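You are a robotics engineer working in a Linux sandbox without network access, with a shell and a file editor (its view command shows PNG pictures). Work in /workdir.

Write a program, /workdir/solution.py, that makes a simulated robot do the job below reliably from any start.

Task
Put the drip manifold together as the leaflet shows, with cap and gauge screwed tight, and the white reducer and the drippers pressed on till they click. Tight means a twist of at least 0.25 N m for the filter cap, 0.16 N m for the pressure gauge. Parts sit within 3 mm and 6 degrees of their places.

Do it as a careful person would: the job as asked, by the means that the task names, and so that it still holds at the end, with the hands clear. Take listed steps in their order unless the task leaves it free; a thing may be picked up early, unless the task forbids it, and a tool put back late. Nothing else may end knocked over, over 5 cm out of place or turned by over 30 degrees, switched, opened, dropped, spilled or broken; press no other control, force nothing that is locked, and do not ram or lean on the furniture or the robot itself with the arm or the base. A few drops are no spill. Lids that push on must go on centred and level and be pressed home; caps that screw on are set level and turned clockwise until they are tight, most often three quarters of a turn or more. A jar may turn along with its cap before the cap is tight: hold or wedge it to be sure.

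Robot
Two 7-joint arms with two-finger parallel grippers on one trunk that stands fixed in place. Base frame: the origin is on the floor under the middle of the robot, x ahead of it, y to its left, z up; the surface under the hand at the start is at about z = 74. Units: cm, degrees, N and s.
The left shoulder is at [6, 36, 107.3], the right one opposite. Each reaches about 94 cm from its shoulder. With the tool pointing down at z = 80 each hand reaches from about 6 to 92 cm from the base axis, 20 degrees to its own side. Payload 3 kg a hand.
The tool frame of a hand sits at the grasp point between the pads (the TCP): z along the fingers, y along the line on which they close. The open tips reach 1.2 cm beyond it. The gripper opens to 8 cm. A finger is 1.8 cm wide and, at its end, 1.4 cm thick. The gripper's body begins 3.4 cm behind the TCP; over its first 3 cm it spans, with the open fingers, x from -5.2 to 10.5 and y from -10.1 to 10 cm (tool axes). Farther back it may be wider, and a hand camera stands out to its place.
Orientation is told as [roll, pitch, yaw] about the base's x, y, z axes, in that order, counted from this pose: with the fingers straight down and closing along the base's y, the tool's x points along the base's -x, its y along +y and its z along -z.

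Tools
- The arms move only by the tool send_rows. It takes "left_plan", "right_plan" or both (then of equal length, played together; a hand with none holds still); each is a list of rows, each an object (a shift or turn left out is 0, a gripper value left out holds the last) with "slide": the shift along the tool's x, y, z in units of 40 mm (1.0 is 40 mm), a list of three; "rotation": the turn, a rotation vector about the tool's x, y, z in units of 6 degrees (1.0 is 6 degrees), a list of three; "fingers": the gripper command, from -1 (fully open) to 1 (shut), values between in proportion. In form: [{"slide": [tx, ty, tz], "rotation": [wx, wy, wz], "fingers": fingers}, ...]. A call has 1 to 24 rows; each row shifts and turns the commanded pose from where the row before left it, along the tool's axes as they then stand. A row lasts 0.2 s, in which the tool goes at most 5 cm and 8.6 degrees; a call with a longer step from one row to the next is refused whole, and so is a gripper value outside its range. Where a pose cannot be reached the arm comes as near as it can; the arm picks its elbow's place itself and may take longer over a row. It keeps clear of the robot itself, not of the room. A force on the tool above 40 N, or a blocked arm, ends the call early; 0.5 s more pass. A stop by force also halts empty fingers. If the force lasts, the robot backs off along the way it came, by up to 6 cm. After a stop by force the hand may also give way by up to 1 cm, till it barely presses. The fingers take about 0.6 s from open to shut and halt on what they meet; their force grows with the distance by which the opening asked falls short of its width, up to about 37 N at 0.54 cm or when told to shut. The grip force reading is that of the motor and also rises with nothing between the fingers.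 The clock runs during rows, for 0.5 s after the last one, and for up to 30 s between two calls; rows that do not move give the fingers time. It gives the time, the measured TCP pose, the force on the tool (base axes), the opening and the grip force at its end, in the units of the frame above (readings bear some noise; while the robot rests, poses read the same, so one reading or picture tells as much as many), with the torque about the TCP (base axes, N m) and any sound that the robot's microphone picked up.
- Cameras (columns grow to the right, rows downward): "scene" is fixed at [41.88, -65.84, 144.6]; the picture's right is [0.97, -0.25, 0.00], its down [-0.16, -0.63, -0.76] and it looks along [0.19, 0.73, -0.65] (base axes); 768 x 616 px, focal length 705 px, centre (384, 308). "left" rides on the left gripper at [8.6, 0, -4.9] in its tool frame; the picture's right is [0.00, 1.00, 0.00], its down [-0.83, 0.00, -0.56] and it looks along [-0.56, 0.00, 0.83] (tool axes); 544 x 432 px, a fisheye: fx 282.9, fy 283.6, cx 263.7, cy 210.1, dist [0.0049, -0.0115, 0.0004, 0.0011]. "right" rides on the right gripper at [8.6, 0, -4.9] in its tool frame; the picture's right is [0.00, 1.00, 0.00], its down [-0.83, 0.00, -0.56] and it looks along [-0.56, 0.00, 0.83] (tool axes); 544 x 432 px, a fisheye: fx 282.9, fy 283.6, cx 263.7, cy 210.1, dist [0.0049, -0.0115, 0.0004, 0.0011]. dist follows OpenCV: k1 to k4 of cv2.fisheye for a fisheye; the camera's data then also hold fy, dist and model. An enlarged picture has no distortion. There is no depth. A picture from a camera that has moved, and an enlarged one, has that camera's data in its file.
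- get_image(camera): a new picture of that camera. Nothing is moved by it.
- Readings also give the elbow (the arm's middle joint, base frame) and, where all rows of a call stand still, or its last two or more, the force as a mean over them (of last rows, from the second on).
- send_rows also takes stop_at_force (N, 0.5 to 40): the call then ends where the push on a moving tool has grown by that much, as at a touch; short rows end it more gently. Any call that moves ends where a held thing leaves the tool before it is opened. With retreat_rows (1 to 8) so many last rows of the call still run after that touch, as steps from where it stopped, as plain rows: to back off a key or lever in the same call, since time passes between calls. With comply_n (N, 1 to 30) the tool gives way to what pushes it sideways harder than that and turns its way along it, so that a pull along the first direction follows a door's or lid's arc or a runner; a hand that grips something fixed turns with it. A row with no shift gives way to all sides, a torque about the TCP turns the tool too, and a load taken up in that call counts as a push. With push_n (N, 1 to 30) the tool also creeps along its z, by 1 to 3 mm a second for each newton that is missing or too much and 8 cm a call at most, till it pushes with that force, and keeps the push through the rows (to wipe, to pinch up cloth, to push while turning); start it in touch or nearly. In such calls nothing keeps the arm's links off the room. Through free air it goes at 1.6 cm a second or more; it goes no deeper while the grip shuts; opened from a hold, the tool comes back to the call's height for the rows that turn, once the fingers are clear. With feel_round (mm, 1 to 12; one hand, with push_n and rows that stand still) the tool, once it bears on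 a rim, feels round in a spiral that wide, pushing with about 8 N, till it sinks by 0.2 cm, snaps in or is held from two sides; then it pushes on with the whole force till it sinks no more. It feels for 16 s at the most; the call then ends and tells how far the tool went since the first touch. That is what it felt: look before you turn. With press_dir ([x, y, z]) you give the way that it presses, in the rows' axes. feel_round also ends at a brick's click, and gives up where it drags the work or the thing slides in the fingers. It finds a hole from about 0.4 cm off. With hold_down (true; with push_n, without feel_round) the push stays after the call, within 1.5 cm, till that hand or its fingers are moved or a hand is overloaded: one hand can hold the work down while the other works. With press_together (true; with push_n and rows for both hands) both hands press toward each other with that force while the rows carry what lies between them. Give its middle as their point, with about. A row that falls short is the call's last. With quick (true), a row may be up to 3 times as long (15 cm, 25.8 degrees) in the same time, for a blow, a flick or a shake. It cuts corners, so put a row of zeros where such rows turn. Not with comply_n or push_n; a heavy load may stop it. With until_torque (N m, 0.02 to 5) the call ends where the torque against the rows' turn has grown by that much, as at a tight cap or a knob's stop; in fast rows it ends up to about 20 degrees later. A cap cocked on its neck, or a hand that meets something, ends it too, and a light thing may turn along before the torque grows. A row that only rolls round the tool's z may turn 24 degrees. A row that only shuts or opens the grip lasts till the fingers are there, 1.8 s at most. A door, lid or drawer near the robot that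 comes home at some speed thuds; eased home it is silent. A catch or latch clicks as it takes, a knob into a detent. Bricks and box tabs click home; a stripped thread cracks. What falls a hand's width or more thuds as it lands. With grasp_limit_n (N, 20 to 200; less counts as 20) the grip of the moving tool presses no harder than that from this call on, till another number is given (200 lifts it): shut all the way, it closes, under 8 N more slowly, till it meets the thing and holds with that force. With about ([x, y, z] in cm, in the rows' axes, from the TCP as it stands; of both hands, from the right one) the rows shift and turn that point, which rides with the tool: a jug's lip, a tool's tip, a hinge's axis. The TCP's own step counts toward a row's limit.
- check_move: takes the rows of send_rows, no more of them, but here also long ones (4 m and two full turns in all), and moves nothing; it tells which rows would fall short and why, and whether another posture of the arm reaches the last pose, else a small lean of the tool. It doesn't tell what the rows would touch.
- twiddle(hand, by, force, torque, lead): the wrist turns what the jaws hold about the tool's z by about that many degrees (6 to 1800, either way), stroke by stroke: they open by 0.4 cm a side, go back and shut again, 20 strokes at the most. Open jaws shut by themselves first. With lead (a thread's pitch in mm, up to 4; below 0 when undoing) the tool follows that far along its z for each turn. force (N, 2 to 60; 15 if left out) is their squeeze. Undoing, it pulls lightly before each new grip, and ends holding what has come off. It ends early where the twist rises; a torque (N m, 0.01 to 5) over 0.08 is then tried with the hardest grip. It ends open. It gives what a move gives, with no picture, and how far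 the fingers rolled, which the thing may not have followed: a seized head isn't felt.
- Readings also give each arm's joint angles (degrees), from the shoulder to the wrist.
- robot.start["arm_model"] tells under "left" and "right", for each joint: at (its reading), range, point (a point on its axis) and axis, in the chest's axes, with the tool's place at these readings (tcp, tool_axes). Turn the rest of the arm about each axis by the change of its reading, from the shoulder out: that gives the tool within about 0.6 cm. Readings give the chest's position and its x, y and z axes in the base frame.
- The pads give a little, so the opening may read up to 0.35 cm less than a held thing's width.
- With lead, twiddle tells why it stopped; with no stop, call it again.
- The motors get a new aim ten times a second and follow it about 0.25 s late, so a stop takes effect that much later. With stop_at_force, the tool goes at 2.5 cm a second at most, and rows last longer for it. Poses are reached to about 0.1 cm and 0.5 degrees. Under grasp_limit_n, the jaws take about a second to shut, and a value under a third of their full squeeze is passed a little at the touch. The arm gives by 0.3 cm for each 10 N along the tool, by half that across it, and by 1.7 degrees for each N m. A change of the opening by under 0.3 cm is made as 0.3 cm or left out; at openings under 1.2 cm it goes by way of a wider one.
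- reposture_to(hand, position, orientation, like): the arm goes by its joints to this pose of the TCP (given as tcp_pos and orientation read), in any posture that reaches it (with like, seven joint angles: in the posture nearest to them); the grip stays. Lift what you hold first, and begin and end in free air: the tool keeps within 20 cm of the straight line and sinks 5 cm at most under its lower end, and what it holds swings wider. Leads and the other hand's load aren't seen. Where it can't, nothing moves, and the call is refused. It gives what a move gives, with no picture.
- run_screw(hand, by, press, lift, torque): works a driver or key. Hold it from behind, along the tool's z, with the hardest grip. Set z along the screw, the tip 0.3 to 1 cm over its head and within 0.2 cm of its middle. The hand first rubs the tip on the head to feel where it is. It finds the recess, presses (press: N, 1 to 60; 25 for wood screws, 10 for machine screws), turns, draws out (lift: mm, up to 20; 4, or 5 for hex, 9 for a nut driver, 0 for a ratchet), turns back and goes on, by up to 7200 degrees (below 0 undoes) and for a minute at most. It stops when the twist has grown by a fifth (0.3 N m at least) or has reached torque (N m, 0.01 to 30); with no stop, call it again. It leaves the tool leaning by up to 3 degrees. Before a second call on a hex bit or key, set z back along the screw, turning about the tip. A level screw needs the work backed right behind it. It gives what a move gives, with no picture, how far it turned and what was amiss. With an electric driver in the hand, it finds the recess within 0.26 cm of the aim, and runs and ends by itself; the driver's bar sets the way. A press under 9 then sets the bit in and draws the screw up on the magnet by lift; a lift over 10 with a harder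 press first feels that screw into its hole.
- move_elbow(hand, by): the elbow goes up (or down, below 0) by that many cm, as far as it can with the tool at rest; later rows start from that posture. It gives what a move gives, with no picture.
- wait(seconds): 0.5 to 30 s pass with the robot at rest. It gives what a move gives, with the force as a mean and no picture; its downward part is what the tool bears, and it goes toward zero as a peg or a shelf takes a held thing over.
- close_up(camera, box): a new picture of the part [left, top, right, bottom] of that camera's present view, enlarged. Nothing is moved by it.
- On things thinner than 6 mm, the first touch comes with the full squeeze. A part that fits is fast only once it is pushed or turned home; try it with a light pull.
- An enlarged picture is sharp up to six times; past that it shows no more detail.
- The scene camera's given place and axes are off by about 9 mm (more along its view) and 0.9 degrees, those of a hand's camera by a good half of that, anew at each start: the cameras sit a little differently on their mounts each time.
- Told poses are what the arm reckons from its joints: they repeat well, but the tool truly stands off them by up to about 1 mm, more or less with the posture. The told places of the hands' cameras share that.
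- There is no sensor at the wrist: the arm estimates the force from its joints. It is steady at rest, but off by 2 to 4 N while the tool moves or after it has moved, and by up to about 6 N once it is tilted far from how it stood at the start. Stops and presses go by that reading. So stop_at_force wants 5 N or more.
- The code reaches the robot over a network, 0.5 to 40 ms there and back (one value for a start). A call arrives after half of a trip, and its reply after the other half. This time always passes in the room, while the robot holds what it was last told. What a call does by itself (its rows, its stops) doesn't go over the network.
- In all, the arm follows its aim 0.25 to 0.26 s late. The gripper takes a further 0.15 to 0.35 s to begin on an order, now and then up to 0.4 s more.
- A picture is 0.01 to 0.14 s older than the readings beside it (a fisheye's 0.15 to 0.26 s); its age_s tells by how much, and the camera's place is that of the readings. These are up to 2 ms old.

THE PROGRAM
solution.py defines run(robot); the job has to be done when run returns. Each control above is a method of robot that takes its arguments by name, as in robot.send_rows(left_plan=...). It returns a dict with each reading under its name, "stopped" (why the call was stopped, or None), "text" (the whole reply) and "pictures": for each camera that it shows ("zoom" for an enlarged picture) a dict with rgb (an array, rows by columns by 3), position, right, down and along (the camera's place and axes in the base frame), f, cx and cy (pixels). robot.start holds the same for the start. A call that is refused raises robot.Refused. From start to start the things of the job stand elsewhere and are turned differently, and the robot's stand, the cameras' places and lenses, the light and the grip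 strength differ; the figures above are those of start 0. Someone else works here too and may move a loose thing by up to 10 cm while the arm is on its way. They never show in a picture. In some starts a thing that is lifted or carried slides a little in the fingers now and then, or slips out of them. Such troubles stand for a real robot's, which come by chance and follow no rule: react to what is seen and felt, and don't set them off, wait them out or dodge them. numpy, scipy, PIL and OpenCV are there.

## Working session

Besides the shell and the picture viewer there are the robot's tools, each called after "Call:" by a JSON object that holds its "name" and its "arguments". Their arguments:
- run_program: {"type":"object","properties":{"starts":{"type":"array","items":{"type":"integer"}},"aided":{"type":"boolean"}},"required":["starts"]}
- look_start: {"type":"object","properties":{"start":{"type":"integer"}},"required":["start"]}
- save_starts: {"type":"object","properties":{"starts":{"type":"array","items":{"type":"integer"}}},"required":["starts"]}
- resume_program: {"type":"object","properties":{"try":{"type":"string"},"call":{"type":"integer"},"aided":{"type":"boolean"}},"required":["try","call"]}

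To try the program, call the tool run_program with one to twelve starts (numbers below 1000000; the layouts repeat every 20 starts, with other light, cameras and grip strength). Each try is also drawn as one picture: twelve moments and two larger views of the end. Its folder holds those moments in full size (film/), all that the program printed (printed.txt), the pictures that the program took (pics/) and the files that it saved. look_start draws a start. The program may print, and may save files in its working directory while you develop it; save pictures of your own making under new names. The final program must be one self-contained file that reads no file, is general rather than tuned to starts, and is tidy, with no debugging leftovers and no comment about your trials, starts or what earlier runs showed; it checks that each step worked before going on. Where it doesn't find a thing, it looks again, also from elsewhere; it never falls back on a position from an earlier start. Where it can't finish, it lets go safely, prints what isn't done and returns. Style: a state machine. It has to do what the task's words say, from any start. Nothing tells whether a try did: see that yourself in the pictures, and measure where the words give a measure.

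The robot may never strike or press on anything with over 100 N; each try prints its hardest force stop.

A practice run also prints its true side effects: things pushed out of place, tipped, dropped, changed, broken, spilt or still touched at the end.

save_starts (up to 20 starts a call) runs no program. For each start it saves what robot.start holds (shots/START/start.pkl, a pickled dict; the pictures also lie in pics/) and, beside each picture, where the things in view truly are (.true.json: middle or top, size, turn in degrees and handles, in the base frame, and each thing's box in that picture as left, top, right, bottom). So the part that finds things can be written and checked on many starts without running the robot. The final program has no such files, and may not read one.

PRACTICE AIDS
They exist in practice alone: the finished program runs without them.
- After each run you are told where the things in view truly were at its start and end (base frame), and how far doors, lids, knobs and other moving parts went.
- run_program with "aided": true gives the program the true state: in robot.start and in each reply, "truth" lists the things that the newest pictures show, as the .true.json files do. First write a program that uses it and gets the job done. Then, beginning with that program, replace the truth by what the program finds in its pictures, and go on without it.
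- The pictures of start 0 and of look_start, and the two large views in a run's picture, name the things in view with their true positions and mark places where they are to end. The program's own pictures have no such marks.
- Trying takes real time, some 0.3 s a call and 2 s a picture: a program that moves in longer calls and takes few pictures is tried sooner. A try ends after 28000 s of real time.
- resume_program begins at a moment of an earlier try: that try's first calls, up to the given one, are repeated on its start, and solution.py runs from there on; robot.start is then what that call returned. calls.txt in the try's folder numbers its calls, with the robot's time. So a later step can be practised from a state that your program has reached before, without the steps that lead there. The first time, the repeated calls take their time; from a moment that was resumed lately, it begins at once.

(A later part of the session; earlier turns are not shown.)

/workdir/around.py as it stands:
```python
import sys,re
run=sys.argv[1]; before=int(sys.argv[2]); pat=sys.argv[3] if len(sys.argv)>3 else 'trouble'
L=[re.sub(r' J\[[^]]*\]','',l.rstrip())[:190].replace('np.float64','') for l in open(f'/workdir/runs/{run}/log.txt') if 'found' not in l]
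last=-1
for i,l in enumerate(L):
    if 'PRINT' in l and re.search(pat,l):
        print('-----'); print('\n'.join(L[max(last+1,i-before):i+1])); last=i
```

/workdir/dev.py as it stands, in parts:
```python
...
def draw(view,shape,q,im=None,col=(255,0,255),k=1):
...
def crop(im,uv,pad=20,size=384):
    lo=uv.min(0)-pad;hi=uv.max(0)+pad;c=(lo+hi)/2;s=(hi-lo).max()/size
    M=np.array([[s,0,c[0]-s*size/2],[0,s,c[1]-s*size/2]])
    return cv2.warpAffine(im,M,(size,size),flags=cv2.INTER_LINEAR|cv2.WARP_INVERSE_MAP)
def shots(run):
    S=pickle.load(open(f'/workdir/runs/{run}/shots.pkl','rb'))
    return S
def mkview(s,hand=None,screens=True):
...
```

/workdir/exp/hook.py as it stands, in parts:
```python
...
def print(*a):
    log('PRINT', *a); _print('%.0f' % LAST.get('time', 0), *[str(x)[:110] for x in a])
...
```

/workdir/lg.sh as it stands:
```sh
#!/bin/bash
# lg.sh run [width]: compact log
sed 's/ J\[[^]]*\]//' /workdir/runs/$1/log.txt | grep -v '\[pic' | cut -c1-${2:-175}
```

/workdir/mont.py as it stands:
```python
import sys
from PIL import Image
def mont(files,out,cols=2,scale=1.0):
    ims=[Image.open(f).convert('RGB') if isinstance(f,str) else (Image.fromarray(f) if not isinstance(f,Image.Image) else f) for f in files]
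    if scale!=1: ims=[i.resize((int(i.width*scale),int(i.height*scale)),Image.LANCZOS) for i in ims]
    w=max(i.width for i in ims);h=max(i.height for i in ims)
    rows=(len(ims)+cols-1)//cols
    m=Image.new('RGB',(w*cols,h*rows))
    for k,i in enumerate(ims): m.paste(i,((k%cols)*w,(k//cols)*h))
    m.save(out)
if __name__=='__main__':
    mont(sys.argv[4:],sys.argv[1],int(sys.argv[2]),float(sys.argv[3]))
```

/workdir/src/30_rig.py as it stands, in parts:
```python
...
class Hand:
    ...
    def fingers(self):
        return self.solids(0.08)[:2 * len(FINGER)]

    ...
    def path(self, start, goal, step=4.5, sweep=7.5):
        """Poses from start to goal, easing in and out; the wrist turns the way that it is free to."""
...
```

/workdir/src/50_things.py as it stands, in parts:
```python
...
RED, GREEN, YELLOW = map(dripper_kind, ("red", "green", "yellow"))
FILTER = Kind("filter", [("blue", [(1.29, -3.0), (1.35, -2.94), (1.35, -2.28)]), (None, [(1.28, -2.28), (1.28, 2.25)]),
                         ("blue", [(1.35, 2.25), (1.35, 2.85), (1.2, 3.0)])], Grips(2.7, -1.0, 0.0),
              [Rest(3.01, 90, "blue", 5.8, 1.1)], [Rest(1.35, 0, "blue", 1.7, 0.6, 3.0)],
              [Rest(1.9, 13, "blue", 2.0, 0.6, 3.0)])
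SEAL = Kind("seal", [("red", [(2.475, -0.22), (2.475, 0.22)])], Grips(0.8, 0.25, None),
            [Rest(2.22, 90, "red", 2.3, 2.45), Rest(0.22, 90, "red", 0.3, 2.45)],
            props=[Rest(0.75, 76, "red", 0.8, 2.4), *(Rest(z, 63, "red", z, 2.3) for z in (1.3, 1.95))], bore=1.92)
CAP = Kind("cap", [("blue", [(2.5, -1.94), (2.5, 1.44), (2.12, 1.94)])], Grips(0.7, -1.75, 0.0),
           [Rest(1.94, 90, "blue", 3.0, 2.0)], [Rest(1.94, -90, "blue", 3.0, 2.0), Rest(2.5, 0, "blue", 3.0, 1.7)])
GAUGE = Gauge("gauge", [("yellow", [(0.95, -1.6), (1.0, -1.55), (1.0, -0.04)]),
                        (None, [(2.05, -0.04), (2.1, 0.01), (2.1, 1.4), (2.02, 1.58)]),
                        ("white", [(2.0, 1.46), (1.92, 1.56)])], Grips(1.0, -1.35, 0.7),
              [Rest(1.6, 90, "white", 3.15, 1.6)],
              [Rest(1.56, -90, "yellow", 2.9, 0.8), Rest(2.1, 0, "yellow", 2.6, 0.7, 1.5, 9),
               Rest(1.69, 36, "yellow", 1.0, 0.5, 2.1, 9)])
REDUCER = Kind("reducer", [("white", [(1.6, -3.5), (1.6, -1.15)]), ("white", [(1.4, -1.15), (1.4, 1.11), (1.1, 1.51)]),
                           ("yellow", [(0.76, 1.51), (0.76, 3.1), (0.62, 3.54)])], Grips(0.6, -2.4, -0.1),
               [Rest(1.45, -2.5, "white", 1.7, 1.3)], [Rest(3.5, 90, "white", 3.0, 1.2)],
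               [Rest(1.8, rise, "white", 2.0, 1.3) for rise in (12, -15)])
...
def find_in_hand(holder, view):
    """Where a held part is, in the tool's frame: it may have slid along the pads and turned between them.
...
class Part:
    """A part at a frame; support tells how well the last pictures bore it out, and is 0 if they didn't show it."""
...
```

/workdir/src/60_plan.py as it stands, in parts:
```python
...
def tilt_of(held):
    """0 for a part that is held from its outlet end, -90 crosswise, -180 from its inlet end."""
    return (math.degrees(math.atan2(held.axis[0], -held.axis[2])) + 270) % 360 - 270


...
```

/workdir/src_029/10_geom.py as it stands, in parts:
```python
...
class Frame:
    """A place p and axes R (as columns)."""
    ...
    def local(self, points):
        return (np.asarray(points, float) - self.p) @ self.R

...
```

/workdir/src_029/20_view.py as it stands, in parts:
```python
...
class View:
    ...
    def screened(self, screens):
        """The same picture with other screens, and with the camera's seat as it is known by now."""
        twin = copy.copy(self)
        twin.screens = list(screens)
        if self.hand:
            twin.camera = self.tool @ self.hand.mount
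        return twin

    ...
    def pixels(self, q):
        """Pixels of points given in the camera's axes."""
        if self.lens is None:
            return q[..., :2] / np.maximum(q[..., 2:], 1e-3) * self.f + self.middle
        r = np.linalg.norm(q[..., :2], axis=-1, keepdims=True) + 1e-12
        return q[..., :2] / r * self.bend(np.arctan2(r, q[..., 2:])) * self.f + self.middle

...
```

View /workdir/runs/033_start304/film.png

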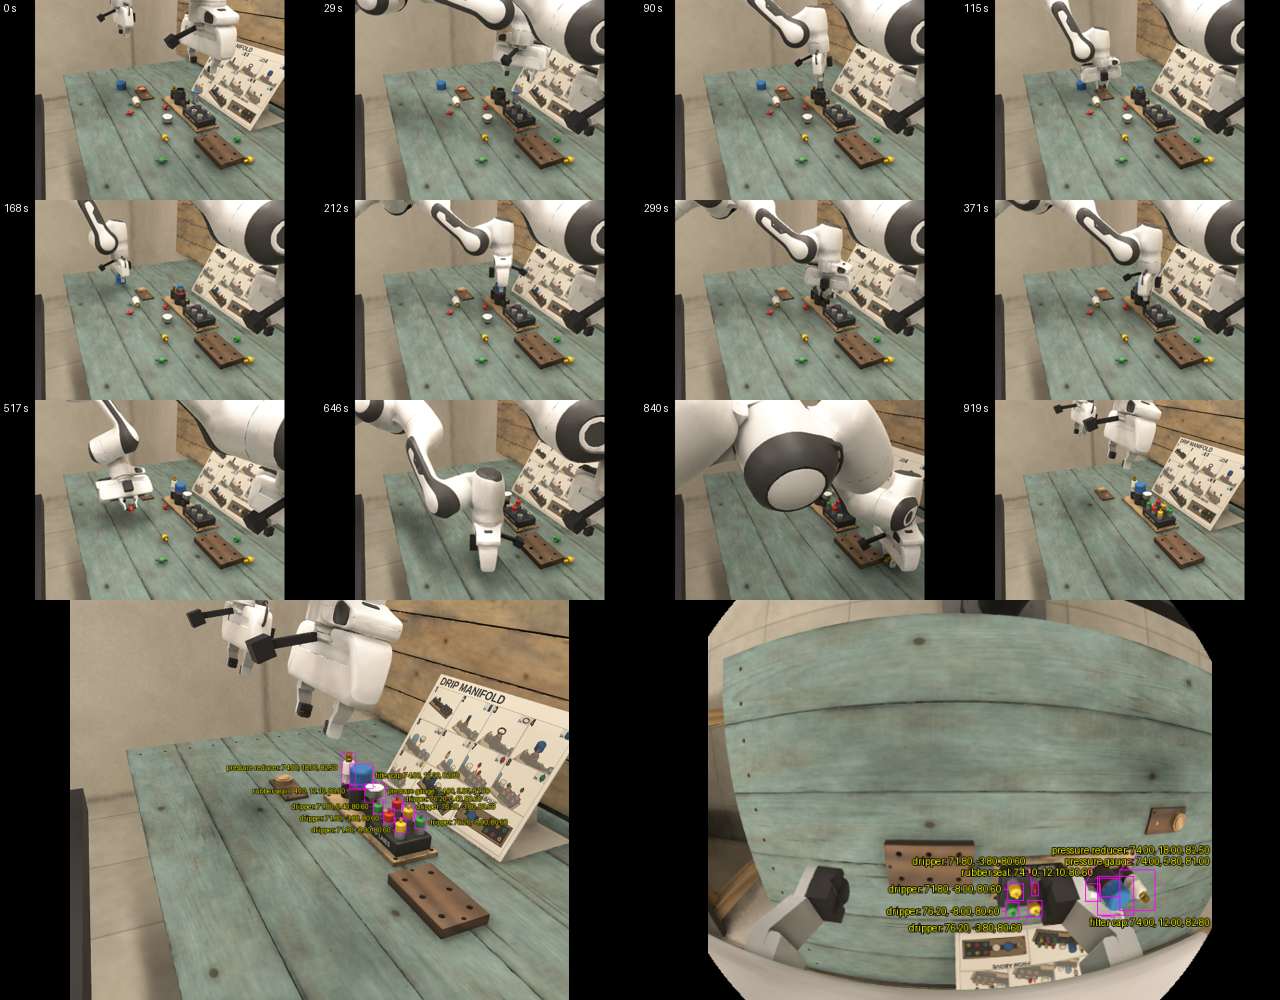

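```bash
cd /workdir && ./lg.sh 033_start304 190 | sed -n '/== SCREW cap/,/== CHECK cap/p' | grep -v "grip"; grep -h "HEARD" runs/03[13]*/log.txt | awk '{$NF="";$(NF-1)="";print}' | sort | uniq -c; grep -h "twists" runs/0{29,31,33}_*/log.txt | cut -c1-70
```

```text
 177.4 == SCREW cap
 187.1 stroke 280 total 280 L [73.93 12.04 83.98] y156 t1 F[-2.1  5.7  2.8] M[ 0.07  0.22 -0.04] w4.81 
 199.8 stroke 280 total 560 L [74.16 11.94 83.81] y156 t0 F[ 5.7 -3.  -0.3] M[ 0.02  0.16 -0.13] w4.96 
 212.4 stroke 280 total 840 L [74.05 11.97 83.62] y156 t0 F[-0.9 -1.4  3.2] M[ 0.25 -0.01 -0.07] w4.96 
 227.0 stroke 250 total 1089 L [73.97 11.98 83.45] y-174 t0 F[ 0.7 -1.3  1.5] M[-0.52  0.01  0.01] w4.81 
 237.0 twists [0.66 0.93 1.04 0.81] 0.86 L [74.03 12.   83.45] y168 t0 F[-0.6 -0.3  0.8] M[-0.47  0.01 -0.12] w4.98
 237.0 PRINT the cap resists with 0.86 N m
 239.2 == CHECK cap
     56 HEARD snap  
 255.7 twists [0.19 0.28 0.08 0.51] 0.26 L [74.01 17.   83.57] y170 t0
 275.4 twists [0.37 0.08 0.29 0.42] 0.29 L [73.99 16.98 83.37] y30 t-0
 287.4 twists [ 0.04  0.15  0.47 -0.23] 0.11 L [73.96 16.98 83.21] y-1
 299.9 twists [-0.19  0.65  0.4   0.66] 0.38 L [73.95 17.07 83.05] y-6
 450.7 twists [0.17 0.43 0.3  0.14] 0.26 L [74.   10.81 82.01] y-80 t-
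 296.0 twists [0.72 0.42 0.59 0.23] 0.49 L [69.07 17.01 83.56] y175 t0
 432.9 twists [0.16 0.21 0.43 0.27] 0.27 L [69.09 10.73 82.03] y-56 t-
 240.6 twists [ 0.66  0.51  0.27 -0.11] 0.33 L [69.08 -3.05 83.39] y15
 378.0 twists [0.45 0.34 0.3  0.49] 0.4 L [69.03 -9.24 81.93] y-59 t0 
 261.4 twists [0.23 0.62 0.22 0.57] 0.41 L [73.99 12.   83.47] y168 t0
 400.4 twists [0.22 0.31 0.26 0.16] 0.24 L [74.06  5.71 82.02] y-58 t-
 290.8 twists [0.36 0.7  0.21 0.11] 0.34 L [68.95  6.98 83.47] y161 t0
 440.1 twists [0.31 0.23 0.4  0.39] 0.33 L [68.95  0.7  81.94] y-93 t0
 280.4 twists [-0.08  0.74  0.53  0.35] 0.38 L [69.07 17.09 83.43] y16
 424.5 twists [0.16 0.29 0.44 0.32] 0.3 L [69.1  10.81 82.05] y-66 t0 
 238.9 twists [ 0.15 -0.23  0.84 -0.32] 0.11 L [69.04 17.07 83.54] y16
 260.1 twists [0.56 0.2  0.32 0.05] 0.28 L [68.98 17.07 83.2 ] y27 t0 
 272.9 twists [ 0.35  0.16 -0.25  0.16] 0.1 L [68.97 17.09 83.01] y-23
 286.1 twists [0.18 0.12 0.64 0.48] 0.36 L [69.02 17.03 82.89] y-74 t-
 421.6 twists [0.4  0.41 0.3  0.23] 0.34 L [69.04 10.83 81.99] y-56 t0
 237.0 twists [0.66 0.93 1.04 0.81] 0.86 L [74.03 12.   83.45] y168 t0
 378.9 twists [0.46 0.41 0.25 0.43] 0.39 L [74.02  5.79 82.03] y-58 t0
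 240.8 twists [0.45 0.2  0.41 0.39] 0.36 L [69.02 -3.02 83.5 ] y153 t0
 386.1 twists [0.24 0.18 0.38 0.32] 0.28 R [69.  -9.2 82. ] y119 t-0 F
 318.2 twists [ 0.08 -0.19  0.73  0.17] 0.2 L [74.07 -3.1  83.53] y-53
 330.6 twists [0.42 0.13 0.16 0.38] 0.27 L [74.   -3.2  83.51] y-104 t
 352.2 twists [0.09 0.62 0.6  0.45] 0.44 L [74.02 -3.07 83.54] y35 t-8
 499.6 twists [0.29 0.24 0.45 0.42] 0.35 R [74.03 -9.23 81.89] y88 t-0
 234.7 twists [0.42 0.34 0.23 0.23] 0.3 L [68.98  6.91 83.45] y160 t0 
 254.9 twists [0.13 0.44 0.27 0.24] 0.27 L [68.97  6.99 83.22] y21 t-0
 267.6 twists [ 0.48  0.05  0.23 -0.05] 0.18 L [68.95  6.97 83.01] y-2
 279.2 twists [ 0.32  0.16  0.49 -0.36] 0.15 L [68.88  7.05 82.97] y-5
 292.4 twists [0.59 0.45 0.25 0.19] 0.37 L [68.93  7.06 82.85] y-100 t
 335.7 twists [-0.02  0.    0.    0.  ] -0.0 L [68.96  0.8  82.41] y-1
 448.5 twists [0.19 0.43 0.35 0.26] 0.31 L [68.92  0.74 81.95] y-93 t0
```

Call:
{"name": "run_program", "arguments": {"starts": [313,314,318,319]}}

```text
start 313: the program ran to its end; ended at 902 s after 483 calls; force stops 0; side effects: none; picture: runs/034_start313/film.png
truly, at the start (base frame, cm): mesh filter middle [45.0, 11.4, 77.0], turned 129.0 degrees; rubber seal middle [58.0, 27.2, 76.2], turned -90.0 degrees; filter cap middle [48.8, 29.0, 75.9], turned -24.0 degrees; pressure gauge middle [52.9, -6.2, 75.6], turned 149.0 degrees; pressure reducer middle [70.5, 37.0, 75.5], turned 61.0 degrees; dripper middle [78.2, -5.8, 75.0], turned -2.0 degrees; dripper middle [58.0, 7.6, 75.0], turned 78.0 degrees; dripper middle [46.9, -19.6, 75.0], turned 157.0 degrees; dripper middle [48.6, -29.0, 75.0], turned -128.0 degrees; dripper middle [84.4, -30.5, 75.0], turned -104.0 degrees; dripper middle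 [58.6, -19.8, 75.0], turned -74.0 degrees
truly, at the end (base frame, cm): rubber seal middle [68.9, 7.0, 80.6], turned -152.0 degrees; filter cap middle [69.0, 7.0, 82.8], turned 37.0 degrees; pressure gauge middle [69.0, 0.8, 81.0], turned 105.0 degrees; pressure reducer middle [69.0, 13.0, 82.5], turned -37.0 degrees; dripper middle [66.8, -8.8, 80.6], turned -64.0 degrees; dripper middle [71.2, -4.6, 80.6], turned 72.0 degrees; dripper middle [71.2, -13.0, 80.6], turned 37.0 degrees; dripper middle [66.8, -4.6, 80.6], turned -59.0 degrees; dripper middle [66.8, -13.0, 80.6], turned 46.0 degrees; dripper middle [71.2, -8.8, 80.6], turned 51.0 degrees
239 the cap resists with 0.48 N m
390 the gauge resists with 0.27 N m
899 The manifold is put together.
robot 902 s, real 1982 s, cpu 73 s, 92 pics

start 314: the program ran to its end; ended at 902 s after 486 calls; force stops 0; side effects: none; picture: runs/034_start314/film.png
truly, at the start (base frame, cm): mesh filter middle [64.8, 9.9, 77.0], turned 174.0 degrees; rubber seal middle [63.0, 37.2, 76.2], turned -90.0 degrees; filter cap middle [88.8, 44.9, 75.9], turned -176.0 degrees; pressure gauge middle [64.1, 0.9, 75.6], turned -175.0 degrees; pressure reducer middle [48.4, 28.1, 75.5], turned -34.0 degrees; dripper middle [57.6, 18.0, 75.0], turned 118.0 degrees; dripper middle [58.3, 25.3, 75.0], turned -92.0 degrees; dripper middle [55.9, -19.3, 75.0], turned -94.0 degrees; dripper middle [53.8, 10.9, 75.0], turned 12.0 degrees; dripper middle [60.9, -17.3, 75.0], turned -167.0 degrees; dripper middle [89.1, -20.7, 75.0], turned -97.0 degrees
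truly, at the end (base frame, cm): rubber seal middle [74.0, 17.1, 80.6], turned -113.0 degrees; filter cap middle [74.0, 17.0, 82.8], turned -106.0 degrees; pressure gauge middle [74.0, 10.8, 81.0], turned 140.0 degrees; pressure reducer middle [74.0, 23.0, 82.5], turned -146.0 degrees; dripper middle [76.2, 5.4, 80.6], turned -37.0 degrees; dripper middle [71.8, 1.2, 80.6], turned -44.0 degrees; dripper middle [71.8, 5.4, 80.6], turned -60.0 degrees; dripper middle [76.2, -3.0, 80.6], turned 40.0 degrees; dripper middle [76.2, 1.2, 80.6], turned 60.0 degrees; dripper middle [71.8, -3.0, 80.6], turned 9.0 degrees
267 the cap resists with 0.39 N m
412 the gauge resists with 0.30 N m
898 The manifold is put together.
robot 902 s, real 1966 s, cpu 41 s, 89 pics

start 318: the program ran to its end; ended at 973 s after 521 calls; force stops 0; side effects: none; picture: runs/034_start318/film.png
truly, at the start (base frame, cm): mesh filter middle [71.6, 19.9, 77.0], turned 45.0 degrees; rubber seal middle [58.0, 22.2, 76.2], turned -90.0 degrees; filter cap middle [65.3, 45.5, 75.9], turned -108.0 degrees; pressure gauge middle [58.8, 0.4, 75.6], turned 147.0 degrees; pressure reducer middle [54.1, 30.2, 75.5], turned 67.0 degrees; dripper middle [54.3, -8.0, 75.0], turned -4.0 degrees; dripper middle [82.2, -28.5, 75.0], turned 108.0 degrees; dripper middle [49.2, -23.4, 75.0], turned 66.0 degrees; dripper middle [75.3, -14.9, 75.0], turned -72.0 degrees; dripper middle [59.9, -15.1, 75.0], turned -31.0 degrees; dripper middle [59.1, -46.5, 75.0], turned -57.0 degrees
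truly, at the end (base frame, cm): rubber seal middle [69.0, 1.9, 80.6], turned -132.0 degrees; filter cap middle [69.0, 2.0, 82.8], turned -51.0 degrees; pressure gauge middle [69.0, -4.2, 81.0], turned -71.0 degrees; pressure reducer middle [69.0, 8.0, 82.5], turned -40.0 degrees; dripper middle [71.2, -9.6, 80.6], turned 71.0 degrees; dripper middle [66.8, -13.8, 80.6], turned -54.0 degrees; dripper middle [71.2, -18.0, 80.6], turned 17.0 degrees; dripper middle [66.8, -9.6, 80.6], turned -98.0 degrees; dripper middle [66.8, -18.0, 80.6], turned 74.0 degrees; dripper middle [71.2, -13.8, 80.6], turned -137.0 degrees
244 the cap resists with 0.52 N m
391 the gauge resists with 0.25 N m
835 trouble in PICK: the yellow dripper slipped out of the fingers
879 trouble in PICK: the yellow dripper slipped out of the fingers
970 The manifold is put together.
robot 973 s, real 2140 s, cpu 73 s, 113 pics

start 319: the program ran to its end; ended at 1235 s after 654 calls; force stops 0; side effects: none; picture: runs/034_start319/film.png
truly, at the start (base frame, cm): mesh filter middle [75.4, 5.3, 77.0], turned -72.0 degrees; rubber seal middle [58.0, 17.2, 76.2], turned -90.0 degrees; filter cap middle [40.2, 13.5, 75.9], turned -104.0 degrees; pressure gauge middle [56.2, -14.5, 75.6], turned 30.0 degrees; pressure reducer middle [51.5, -7.7, 75.5], turned -102.0 degrees; dripper middle [61.9, -12.8, 75.0], turned 176.0 degrees; dripper middle [43.3, -22.5, 75.0], turned 32.0 degrees; dripper middle [46.2, -38.4, 75.0], turned -116.0 degrees; dripper middle [77.2, -12.6, 75.0], turned -134.0 degrees; dripper middle [52.5, -37.9, 75.0], turned 80.0 degrees; dripper middle [52.6, -21.8, 75.0], turned 3.0 degrees
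truly, at the end (base frame, cm): rubber seal middle [69.0, -3.0, 80.6], turned -134.0 degrees; filter cap middle [69.0, -3.0, 82.8], turned 28.0 degrees; pressure gauge middle [69.0, -9.2, 81.0], turned 123.0 degrees; pressure reducer middle [69.0, 3.0, 82.5], turned -43.0 degrees; dripper middle [66.8, -18.8, 80.6], turned 84.0 degrees; dripper middle [71.2, -14.6, 80.6], turned 63.0 degrees; dripper middle [71.2, -23.0, 80.6], turned 13.0 degrees; dripper middle [66.8, -14.6, 80.6], turned 88.0 degrees; dripper middle [71.2, -18.8, 80.6], turned -156.0 degrees; dripper middle [66.8, -23.0, 80.6], turned 65.0 degrees
410 the cap resists with 0.72 N m
552 the gauge resists with 0.24 N m
1038 trouble in HAND_OVER: the yellow dripper slipped out of the fingers
1231 The manifold is put together.
robot 1235 s, real 2758 s, cpu 91 s, 115 pics
```

```bash
cd /workdir; python3 around.py 034_start318 14; python3 around.py 034_start319 16; ./lg.sh 034_start319 130 | grep -E "==|chosen|twists" | grep -v "LOOK\|PICK" | head -70
```

```text
-----
 821.0 == LOOK yellow dripper
 824.7 move L [52.53 -6.11 86.95] y-162 t15 F[-1.6  2.8  0.6] M[-0.35  0.03 -0.12] w7.94
   [pic 89 left look<look<run]
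   [pic 90 left zoom<sharpen<look]
 824.7 sharpen 1.00 [ 0.03 -0.03 -0.03] turn 0.3 [53.18 -5.96 74.99] [-0.87  0.49 -0.02]
 824.7 planned yellow dripper HAND_OVER left c2.3 [54.68 -6.8  75.4 ] y151 t0 l0 w2.78 span0.78 seat right t0 c0.4 n1
 824.7 == PICK yellow dripper
 828.1 move L [54.7  -6.83 78.9 ] y151 t-0 F[-0.6  1.7 -0.4] M[-0.22 -0.04 -0.07] w2.73
   [pic 91 left zoom<sharpen<pick]
 828.1 sharpen 1.00 [-0.01  0.05 -0.07] turn 1.3 [53.17 -5.91 74.92] [-0.87  0.5   0.01]
 829.3 move L [54.62 -6.78 78.29] y150 t-0 F[-2.5  2.3 -0.5] M[-0.24 -0.21 -0.06] w2.73
 831.8 feel L [54.66 -6.76 75.31] y150 t0 F[-2.7  2.6  1.2] M[-0.35 -0.28  0.04] w2.73 short 0.09
 833.3 grip 0.0 L [54.67 -6.76 75.32] y150 t0 F[-2.7  2.7  1.2] M[-0.35 -0.28  0.06] w0.66
 834.9 move L [54.63 -6.75 78.82] y150 t0 F[-2.2  2.1 -0.8] M[-0.28 -0.29 -0.04] w0.00 stopped in row 7 (left hand): the held thing left the tool; the commanded pose is now the measured one
 834.9 PRINT trouble in PICK: the yellow dripper slipped out of the fingers
-----
 856.9 == LOOK yellow dripper
 868.2 move L [53.02 -5.98 86.82] y-161 t15 F[-1.7  2.8  0.6] M[-0.39 -0.03  0.02] w8.01  OFF 0.21 0.5
   [pic 98 left look<look<run]
   [pic 99 left zoom<sharpen<look]
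 868.2 sharpen 0.99 [ 0.03 -0.02 -0.03] turn 0.8 [53.31 -5.82 74.99] [-0.81  0.58 -0.01]
 868.2 planned yellow dripper HAND_OVER left c3.0 [54.7  -6.83 75.4 ] y144 t0 l0 w2.78 span0.78 seat right t0 c0.4 n1
 868.2 == PICK yellow dripper
 872.0 move L [54.71 -6.8  78.91] y144 t-0 F[-1.9  2.   1.9] M[-0.21 -0.2  -0.05] w2.76
   [pic 100 left zoom<sharpen<pick]
 872.0 sharpen 1.00 [-0.03  0.05 -0.02] turn 1.0 [53.28 -5.77 74.97] [-0.81  0.59  0.01]
 873.2 move L [54.68 -6.81 78.35] y144 t-0 F[-3.6  3.   0.1] M[-0.37 -0.32 -0.04] w2.76
 875.7 feel L [54.65 -6.82 75.39] y144 t-0 F[-1.3  1.5  0.7] M[-0.23 -0.25  0.07] w2.76 short 0.05
 877.5 grip 0.0 L [54.65 -6.82 75.38] y144 t-0 F[-1.8  2.1  1. ] M[-0.29 -0.36  0.07] w0.66
 879.0 move L [54.6  -6.77 78.89] y144 t-0 F[-3.2  1.4 -0.7] M[-0.16 -0.48 -0.1 ] w0.00 stopped in row 7 (left hand): the held thing left the tool; the commanded pose is now the measured one
 879.0 PRINT trouble in PICK: the yellow dripper slipped out of the fingers
-----
1021.6 move R [ 63.03 -49.94  98.06] y0 t-0 F[-1.  -0.2 -1.1] M[-0.19 -0.13 -0.23] w8.00
1026.1 move L [53.4  -6.08 86.97] y-12 t15 F[ 0.2 -0.5  1.8] M[-0.09  0.09  0.07] w7.96
   [pic 86 left look<look<run]
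   [pic 87 left zoom<sharpen<look]
1026.1 sharpen 1.00 [-0.02  0.02  0.02] turn 1.2 [53.07 -6.   75.07] [ 1.   -0.   -0.01]
1026.1 planned yellow dripper HAND_OVER left c1.5 [51.35 -5.99 75.4 ] y-0 t0 l0 w2.78 span0.78 seat right t0 c0.5 n1
1026.1 == PICK yellow dripper
1028.7 move L [51.31 -5.98 78.89] y-0 t0 F[ 1.3 -0.8  2.2] M[0.12 0.09 0.1 ] w2.73
   [pic 88 left zoom<sharpen<pick]
1028.7 sharpen 1.00 [ 0.   -0.   -0.13] turn 0.8 [53.07 -6.   74.94] [ 1. -0.  0.]
1029.9 move L [51.32 -5.98 78.33] y-0 t0 F[0.1 0.5 2.6] M[0.07 0.05 0.16] w2.73
1032.5 feel L [51.31 -5.95 75.36] y-0 t0 F[ 0.7 -1.3  4.8] M[ 0.14 -0.04  0.09] w2.73 short 0.07
1034.2 grip 0.0 L [51.33 -5.99 75.37] y-0 t0 F[-0.1 -0.9  1.5] M[ 0.1  -0.14  0.21] w0.65
1036.3 move L [51.33 -5.98 78.89] y-0 t0 F[ 0.6 -1.9  3.1] M[ 0.26 -0.05 -0.13] w0.65
1036.3 == HAND_OVER yellow dripper
1037.7 move L [50.66 -4.76 79.61] y-19 t-3 F[ 0.4 -1.5  2.7] M[ 0.27 -0.16 -0.03] w0.11 stopped in row 5 (left hand): the held thing left the tool; the commanded pose is now the measured one
1037.7 PRINT trouble in HAND_OVER: the yellow dripper slipped out of the fingers
   0.0 == SURVEY filter
  10.8 == CALIBRATE filter
  43.7 == MAP filter
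  43.7 == CHOOSE filter
  43.7 chosen filter BRING left c1.5 [75.33  5.32 79.71] y-0 t-0 l-0 w4.70 span2.70 seat left t0 c1.5 n1
  91.1 == BRING filter
 102.5 == LET_GO filter
 104.7 == CHECK filter
 106.8 == CHOOSE seal
 106.8 chosen seal SET_DOWN left c0.1 [58.01 17.16 76.47] y-90 t0 l0 w6.95 span4.95 
 125.6 == SET_DOWN seal
 134.6 == CHOOSE seal
 134.6 chosen seal BRING left c0.0 [46.99  5.11 75.26] y-0 t-0 l-0 w1.60 span0.60 seat left t0 c0.0 n1
 149.9 == BRING seal
 156.8 == LAY seal
 158.9 == CHECK seal
 165.4 == LEVEL seal
 181.8 == CHECK seal
 184.0 == CHOOSE cap
 184.0 chosen cap BRING left c1.8 [40.2  13.54 76.62] y0 t-0 l0 w7.00 span5.00 seat left t0 c1.8 n29
 198.1 == BRING cap
 217.4 == SCREW cap
 301.6 twists [ 0.09 -0.02 -0.03 -0.08] -0.01 L [68.94 -2.97 83.42] y153 t8 F[ 2.6 -5.   2.8] M[0.32 0.12 0.09] w4.81
 325.7 twists [ 0.01 -0.03 -0.06 -0.04] -0.03 L [69.02 -2.97 83.45] y12 t8 F[ 1.6 -0.4  2.1] M[-0.07 -0.18  0.09] w4.81
 337.5 twists [-0.01  0.02  0.03 -0.03] 0.0 L [69.01 -3.01 83.44] y-40 t8 F[ 4.  -1.5 -0.2] M[0.   0.33 0.06] w4.81
 349.2 twists [-0.06 -0.08 -0.08 -0.02] -0.06 L [68.99 -3.02 83.41] y-92 t8 F[ 0.3 -1.3  4.7] M[ 0.21 -0.17  0.03] w4.81
 361.0 twists [ 0.08 -0.04 -0.03  0.07] 0.02 L [68.98 -2.99 83.38] y-144 t8 F[-3.9 -1.3  4. ] M[ 0.23 -0.05  0.09] w4.81
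 372.8 twists [ 0.07 -0.02  0.39  0.66] 0.28 L [68.99 -2.98 83.35] y165 t8 F[-0.4 -1.2  2.4] M[0.14 0.25 0.12] w4.81
 397.3 twists [0.44 0.   0.07 0.08] 0.15 L [69.04 -2.96 83.22] y13 t8 F[0.1 0.8 3.3] M[ 0.13 -0.05  0.56] w4.83
 410.1 twists [0.43 0.97 0.76 0.7 ] 0.72 L [68.96 -2.95 83.08] y-37 t8 F[ 0.7 -3.2  1. ] M[ 0.49 -0.23 -0.22] w4.96
 412.0 == CHECK cap
 414.1 == CHOOSE gauge
 414.1 chosen gauge BRING right c3.8 [ 56.19 -14.47  76.6 ] y135 t-0 l0 w6.20 span4.20 seat right t0 c3.8 n11
 437.8 == BRING gauge
 446.7 == SCREW gauge
 552.1 twists [0.11 0.39 0.33 0.15] 0.24 R [68.98 -9.12 82.  ] y119 t0 F[-0.4 -0.3 -0.6] M[ 0.   -0.06 -0.03] w4.14
 554.3 == CHECK gauge
 556.4 == CHOOSE reducer
 556.4 chosen reducer HAND_OVER left c0.2 [53.77 -8.15 75.56] y167 t0 l0 w5.20 span3.20 seat right t0 c0.0 n1
 579.3 == HAND_OVER reducer
 603.9 == BRING reducer
 613.3 == PRESS reducer
 619.2 == CHECK reducer
 621.6 == CHOOSE red dripper
 621.6 chosen red dripper HAND_OVER left c1.7 [ 44.67 -21.53  75.4 ] y-148 t0 l0 w2.78 span0.78 seat right t0 c0.6 n1
 643.1 == HAND_OVER red dripper
 668.7 == BRING red dripper
 678.3 == PRESS red dripper
 684.2 == CHECK red dripper
 686.4 == CHOOSE red dripper
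 686.4 chosen red dripper SET_DOWN left c4.3 [ 61.69 -12.74  75.52] y173 t16 l0 w5.26 span3.91 
 713.4 == SET_DOWN red dripper
 724.1 == CHOOSE red dripper
 724.1 chosen red dripper HAND_OVER left c1.6 [51.29 -5.95 75.4 ] y0 t0 l0 w2.78 span0.78 seat right t0 c0.5 n1
 738.5 == HAND_OVER red dripper
 764.6 == BRING red dripper
 774.2 == PRESS red dripper
 779.2 == CHECK red dripper
 781.4 == CHOOSE green dripper
 781.4 chosen green dripper SET_DOWN right c0.3 [ 46.22 -38.49  75.4 ] y65 t0 l0 w3.40 span2.00 
 807.8 == SET_DOWN green dripper
 817.8 == CHOOSE green dripper
 817.8 chosen green dripper HAND_OVER left c1.4 [45.34 -6.   75.4 ] y-0 t0 l0 w2.78 span0.78 seat right t0 c0.4 n1
 839.6 == HAND_OVER green dripper
 866.0 == BRING green dripper
 875.8 == PRESS green dripper
 880.5 == CHECK green dripper
 882.6 == CHOOSE green dripper
 882.6 chosen green dripper SET_DOWN right c6.5 [ 78.04 -13.69  75.52] y32 t5 l-0 w6.06 span2.28 
 913.8 == SET_DOWN green dripper
```

```bash
cd /workdir && ./lg.sh 034_start319 175 | sed -n '/== BRING cap/,/== CHECK cap/p' | grep -v "grip 5"; grep -h "bears at" runs/03[134]*/log.txt | awk '{print $4}' | sort -n | uniq -c | tr '\n' ' '
```

```text
 198.1 == BRING cap
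 201.9 move L [68.93 -3.   89.64] y63 t-0 F[-0.6 -1.4  1. ] M[ 0.17 -0.02  0.03] w4.83  
 201.9   in hand fits [0.72, 0.57, 0.81, 0.77, 0.56]
 201.9 in hand 0.81 [0.02 0.01 0.12] turn 5.3 [0.01 0.01 0.84] [ 0.09 -0.   -1.  ]
 203.5 move L [69.02 -2.96 87.2 ] y63 t5 F[ 1.6 -0.2  0.9] M[0.04 0.27 0.18] w4.83  
 206.0 feel L [69.08 -2.96 85.01] y63 t5 F[-0.3 -1.7  2. ] M[ 0.18 -0.01  0.17] w4.83 short 1.21 stopped in row 10 (left hand): the force on the tool changed by as muc
 207.3 feel L [69.08 -2.95 84.99] y63 t5 F[ 0.9 -1.2  2.6] M[0.22 0.07 0.19] w4.83 short 1.19 stopped in row 4 (left hand): the force on the tool changed by as much
 207.3 bears at 1.39
 209.9 move L [69.09 -2.87 89.75] y63 t5 F[ 0.5 -2.9  1.5] M[ 0.28  0.   -0.08] w4.83  
 211.0 move L [69.08 -2.87 89.73] y63 t5 F[ 0.6 -3.   1.5] M[ 0.28  0.01 -0.07] w4.83  
 211.0   in hand fits [0.79, 0.51, 0.78, 0.81, 0.79]
 211.0 in hand 0.82 [-0.02 -0.01 -0.05] turn 2.8 [-0.02 -0.    0.79] [ 0.04 -0.01 -1.  ]
 213.2 move L [69.11 -2.76 87.16] y63 t4 F[ 1.3 -0.7  2.8] M[0.12 0.05 0.08] w4.83  
 216.3 feel L [69.09 -2.79 84.25] y63 t4 F[ 0.8 -1.4  0.8] M[0.23 0.17 0.19] w4.81 short 0.50 stopped in row 12 (left hand): the force on the tool changed by as muc
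 217.4 feel L [69.09 -2.8  84.24] y64 t3 F[-1.  -1.3  3.6] M[ 0.18 -0.15  0.16] w4.81 short 0.49 stopped in row 3 (left hand): the force on the tool changed by as much
 217.4 bears at 0.67
 217.4 == SCREW cap
 226.7 stroke 280 total 280 L [68.84 -2.91 84.2 ] y143 t4 F[ 3.4 -3.3  5.1] M[0.36 0.02 0.1 ] w4.81 
 239.2 grip 0.0 L [68.96 -3.04 83.93] y64 t8 F[ 0.7 -2.   1.9] M[ 0.23 -0.09  0.08] w4.96
 248.4 stroke 281 total 561 L [69.02 -3.03 83.76] y143 t8 F[ 1.2 -2.2  4.3] M[0.3  0.06 0.12] w4.94 
 261.3 grip 0.0 L [69.   -2.99 83.77] y64 t8 F[ 0.2 -2.1  2.7] M[ 0.28 -0.05  0.03] w4.96
 270.6 stroke 281 total 841 L [68.98 -3.   83.63] y143 t8 F[-0.1 -2.   5.1] M[ 0.21 -0.06  0.18] w4.96 
 283.3 grip 0.0 L [68.99 -2.93 83.56] y63 t8 F[-1.4  0.4  0.2] M[ 0.25 -0.23  0.12] w4.81
 291.8 stroke 249 total 1090 L [68.93 -2.99 83.43] y175 t8 F[-4.3 -0.1  6.4] M[0.33 0.18 0.11] w4.81 
 301.6 twists [ 0.09 -0.02 -0.03 -0.08] -0.01 L [68.94 -2.97 83.42] y153 t8 F[ 2.6 -5.   2.8] M[0.32 0.12 0.09] w4.81
 314.0 grip 0.0 L [69.   -2.95 83.47] y64 t8 F[-0.1 -0.9  1.3] M[ 0.04 -0.16  0.03] w4.81
 315.9 stroke 30 total 1141 L [69.02 -2.96 83.46] y34 t8 F[-1.7  1.   6.6] M[0.32 0.2  0.04] w4.81 
 325.7 twists [ 0.01 -0.03 -0.06 -0.04] -0.03 L [69.02 -2.97 83.45] y12 t8 F[ 1.6 -0.4  2.1] M[-0.07 -0.18  0.09] w4.81
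 327.6 stroke 30 total 1193 L [69.02 -2.98 83.43] y-18 t8 F[-0.9 -0.3  7.2] M[0.19 0.14 0.03] w4.81 
 337.5 twists [-0.01  0.02  0.03 -0.03] 0.0 L [69.01 -3.01 83.44] y-40 t8 F[ 4.  -1.5 -0.2] M[0.   0.33 0.06] w4.81
 339.4 stroke 30 total 1245 L [69.   -3.02 83.42] y-70 t8 F[-0.9  0.7  6.8] M[0.15 0.22 0.12] w4.81 
 349.2 twists [-0.06 -0.08 -0.08 -0.02] -0.06 L [68.99 -3.02 83.41] y-92 t8 F[ 0.3 -1.3  4.7] M[ 0.21 -0.17  0.03] w4.81
 351.2 stroke 30 total 1297 L [68.97 -3.02 83.39] y-122 t8 F[-3.   1.   4.8] M[0.33 0.14 0.06] w4.81 
 361.0 twists [ 0.08 -0.04 -0.03  0.07] 0.02 L [68.98 -2.99 83.38] y-144 t8 F[-3.9 -1.3  4. ] M[ 0.23 -0.05  0.09] w4.81
 362.9 stroke 30 total 1349 L [68.97 -2.98 83.36] y-174 t8 F[-3.5  0.6  5.7] M[0.28 0.12 0.07] w4.81 
 372.8 twists [ 0.07 -0.02  0.39  0.66] 0.28 L [68.99 -2.98 83.35] y165 t8 F[-0.4 -1.2  2.4] M[0.14 0.25 0.12] w4.81
 384.6 grip 0.0 L [68.99 -2.95 83.42] y63 t8 F[ 0.2 -1.8  2.4] M[ 0.36  0.5  -0.03] w4.98
 387.0 stroke 30 total 1400 L [69.   -2.98 83.29] y34 t8 F[-0.2  0.   3.2] M[-0.27 -0.39  0.33] w4.96 
 397.3 twists [0.44 0.   0.07 0.08] 0.15 L [69.04 -2.96 83.22] y13 t8 F[0.1 0.8 3.3] M[ 0.13 -0.05  0.56] w4.83
 399.7 stroke 30 total 1450 L [69.01 -2.98 83.08] y-17 t8 F[-0.8 -0.3  5.8] M[ 0.42 -0.04  0.23] w4.81 
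 410.1 twists [0.43 0.97 0.76 0.7 ] 0.72 L [68.96 -2.95 83.08] y-37 t8 F[ 0.7 -3.2  1. ] M[ 0.49 -0.23 -0.22] w4.96
 410.1 PRINT the cap resists with 0.72 N m
 412.0 == CHECK cap
      2 -0.08       3 -0.07       2 -0.06       1 -0.05       2 -0.04       2 -0.03       1 0.06       2 0.07       1 0.08       5 0.09       7 0.10       9 0.11      11 0.12       6 0.13       8 0.14      11 0.15       6 0.16       5 0.17       4 0.18       3 0.19       3 0.20       1 0.21       1 0.24       1 0.47       1 0.48       1 0.50       3 0.51       1 0.52       2 0.53       2 0.54       1 0.57       1 0.60       1 0.61       1 0.64       1 0.65       5 0.67       1 0.70       1 0.72       1 0.76       1 1.13       1 1.39       2 3.68       1 3.69       2 3.70       3 3.71       1 3.72       2 3.73       1 3.76 
```

```bash
cd /workdir && export OMP_NUM_THREADS=1; cat > t36.py <<'EOF'
import dev,sys,os
from dev import *
K={k.name:k for k in (RED,GREEN,YELLOW,FILTER,SEAL,CAP,GAUGE,REDUCER)}
name=sys.argv[1]; tiles=[]
for run in sorted(os.listdir('runs')):
    if run[:3]<'029' or not os.path.exists(f'runs/{run}/shots.pkl'): continue
    if len(sys.argv)>2 and not any(a in run for a in sys.argv[2:]): continue
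    for i,s in enumerate(shots(run)):
        if 'bring' in s['who'] and s['loads'] and name in list(s['loads'].values())[0][0]:
            (hn,(kn,p,R)),=s['loads'].items(); v=mkview(s); h=v.hand; h.load=Part(K[kn],None); h.held=Frame(p,R)
            v=v.screened(h.fingers())
            fits=[]; dev.log=lambda *a:fits.append(a[1])
            sup,held=find_in_hand(h,v)
            print(run,i,kn,'%.2f'%sup,held.p-p,'turn %.1f'%(tilt_of(held)-tilt_of(h.held)),fits[0])
            q=v.camera.local((h.pose@held)(K[kn].shaded.points))
            im=draw(v,K[kn].shaded,q); tiles.append(crop(im,v.pixels(q),30,400))
n=4; tiles=tiles[-12:]; tiles+= [np.zeros_like(tiles[0])]*(-len(tiles)%n)
cv2.imwrite('v/a.png',np.vstack([np.hstack(tiles[i:i+n]) for i in range(0,len(tiles),n)])[:,:,::-1])
EOF
python3 t36.py cap
```

```text
029_start200 34 cap 0.91 [-0.03   0.002 -0.039] turn 0.5 [0.88, 0.88, 0.37, 0.86, 0.88]
029_start221 37 cap 0.87 [-0.056  0.012  0.044] turn 1.6 [0.8, 0.82, 0.83, 0.87, 0.82]
029_start242 35 cap 0.85 [0.01  0.007 0.049] turn 1.1 [0.82, 0.6, 0.77, 0.82, 0.65]
031_start306 36 cap 0.87 [ 0.063 -0.007  0.049] turn 4.1 [0.82, 0.41, 0.87, 0.87, 0.81]
031_start311 39 cap 0.83 [-0.035 -0.003  0.034] turn 1.5 [0.8, 0.83, 0.8, 0.81, 0.79]
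031_start316 37 cap 0.84 [-0.061  0.005  0.02 ] turn 0.2 [0.8, 0.84, 0.71, 0.8, 0.63]
031_start317 35 cap 0.91 [0.012 0.012 0.022] turn 0.5 [0.88, 0.88, 0.84, 0.87, 0.88]
033_start304 34 cap 0.92 [-0.007  0.007  0.067] turn 2.7 [0.89, 0.54, 0.89, 0.89, 0.89]
033_start308 35 cap 0.83 [-0.045  0.016  0.061] turn 1.6 [0.8, 0.58, 0.72, 0.78, 0.8]
033_start309 42 cap 0.88 [-0.056  0.008  0.038] turn 0.8 [0.85, 0.7, 0.79, 0.79, 0.72]
033_start312 34 cap 0.90 [-0.061  0.015  0.049] turn 1.3 [0.87, 0.88, 0.75, 0.71, 0.87]
034_start313 34 cap 0.91 [-0.074  0.011  0.092] turn 1.0 [0.88, 0.79, 0.84, 0.88, 0.88]
034_start314 34 cap 0.95 [-0.064 -0.01   0.049] turn 0.9 [0.92, 0.93, 0.59, 0.92, 0.92]
034_start318 35 cap 0.91 [-0.005  0.019  0.072] turn 1.4 [0.88, 0.42, 0.88, 0.88, 0.88]
034_start319 36 cap 0.81 [0.022 0.01  0.119] turn 5.2 [0.72, 0.57, 0.81, 0.77, 0.56]
034_start319 37 cap 0.82 [-0.023 -0.012 -0.055] turn -2.8 [0.79, 0.51, 0.78, 0.81, 0.79]
```

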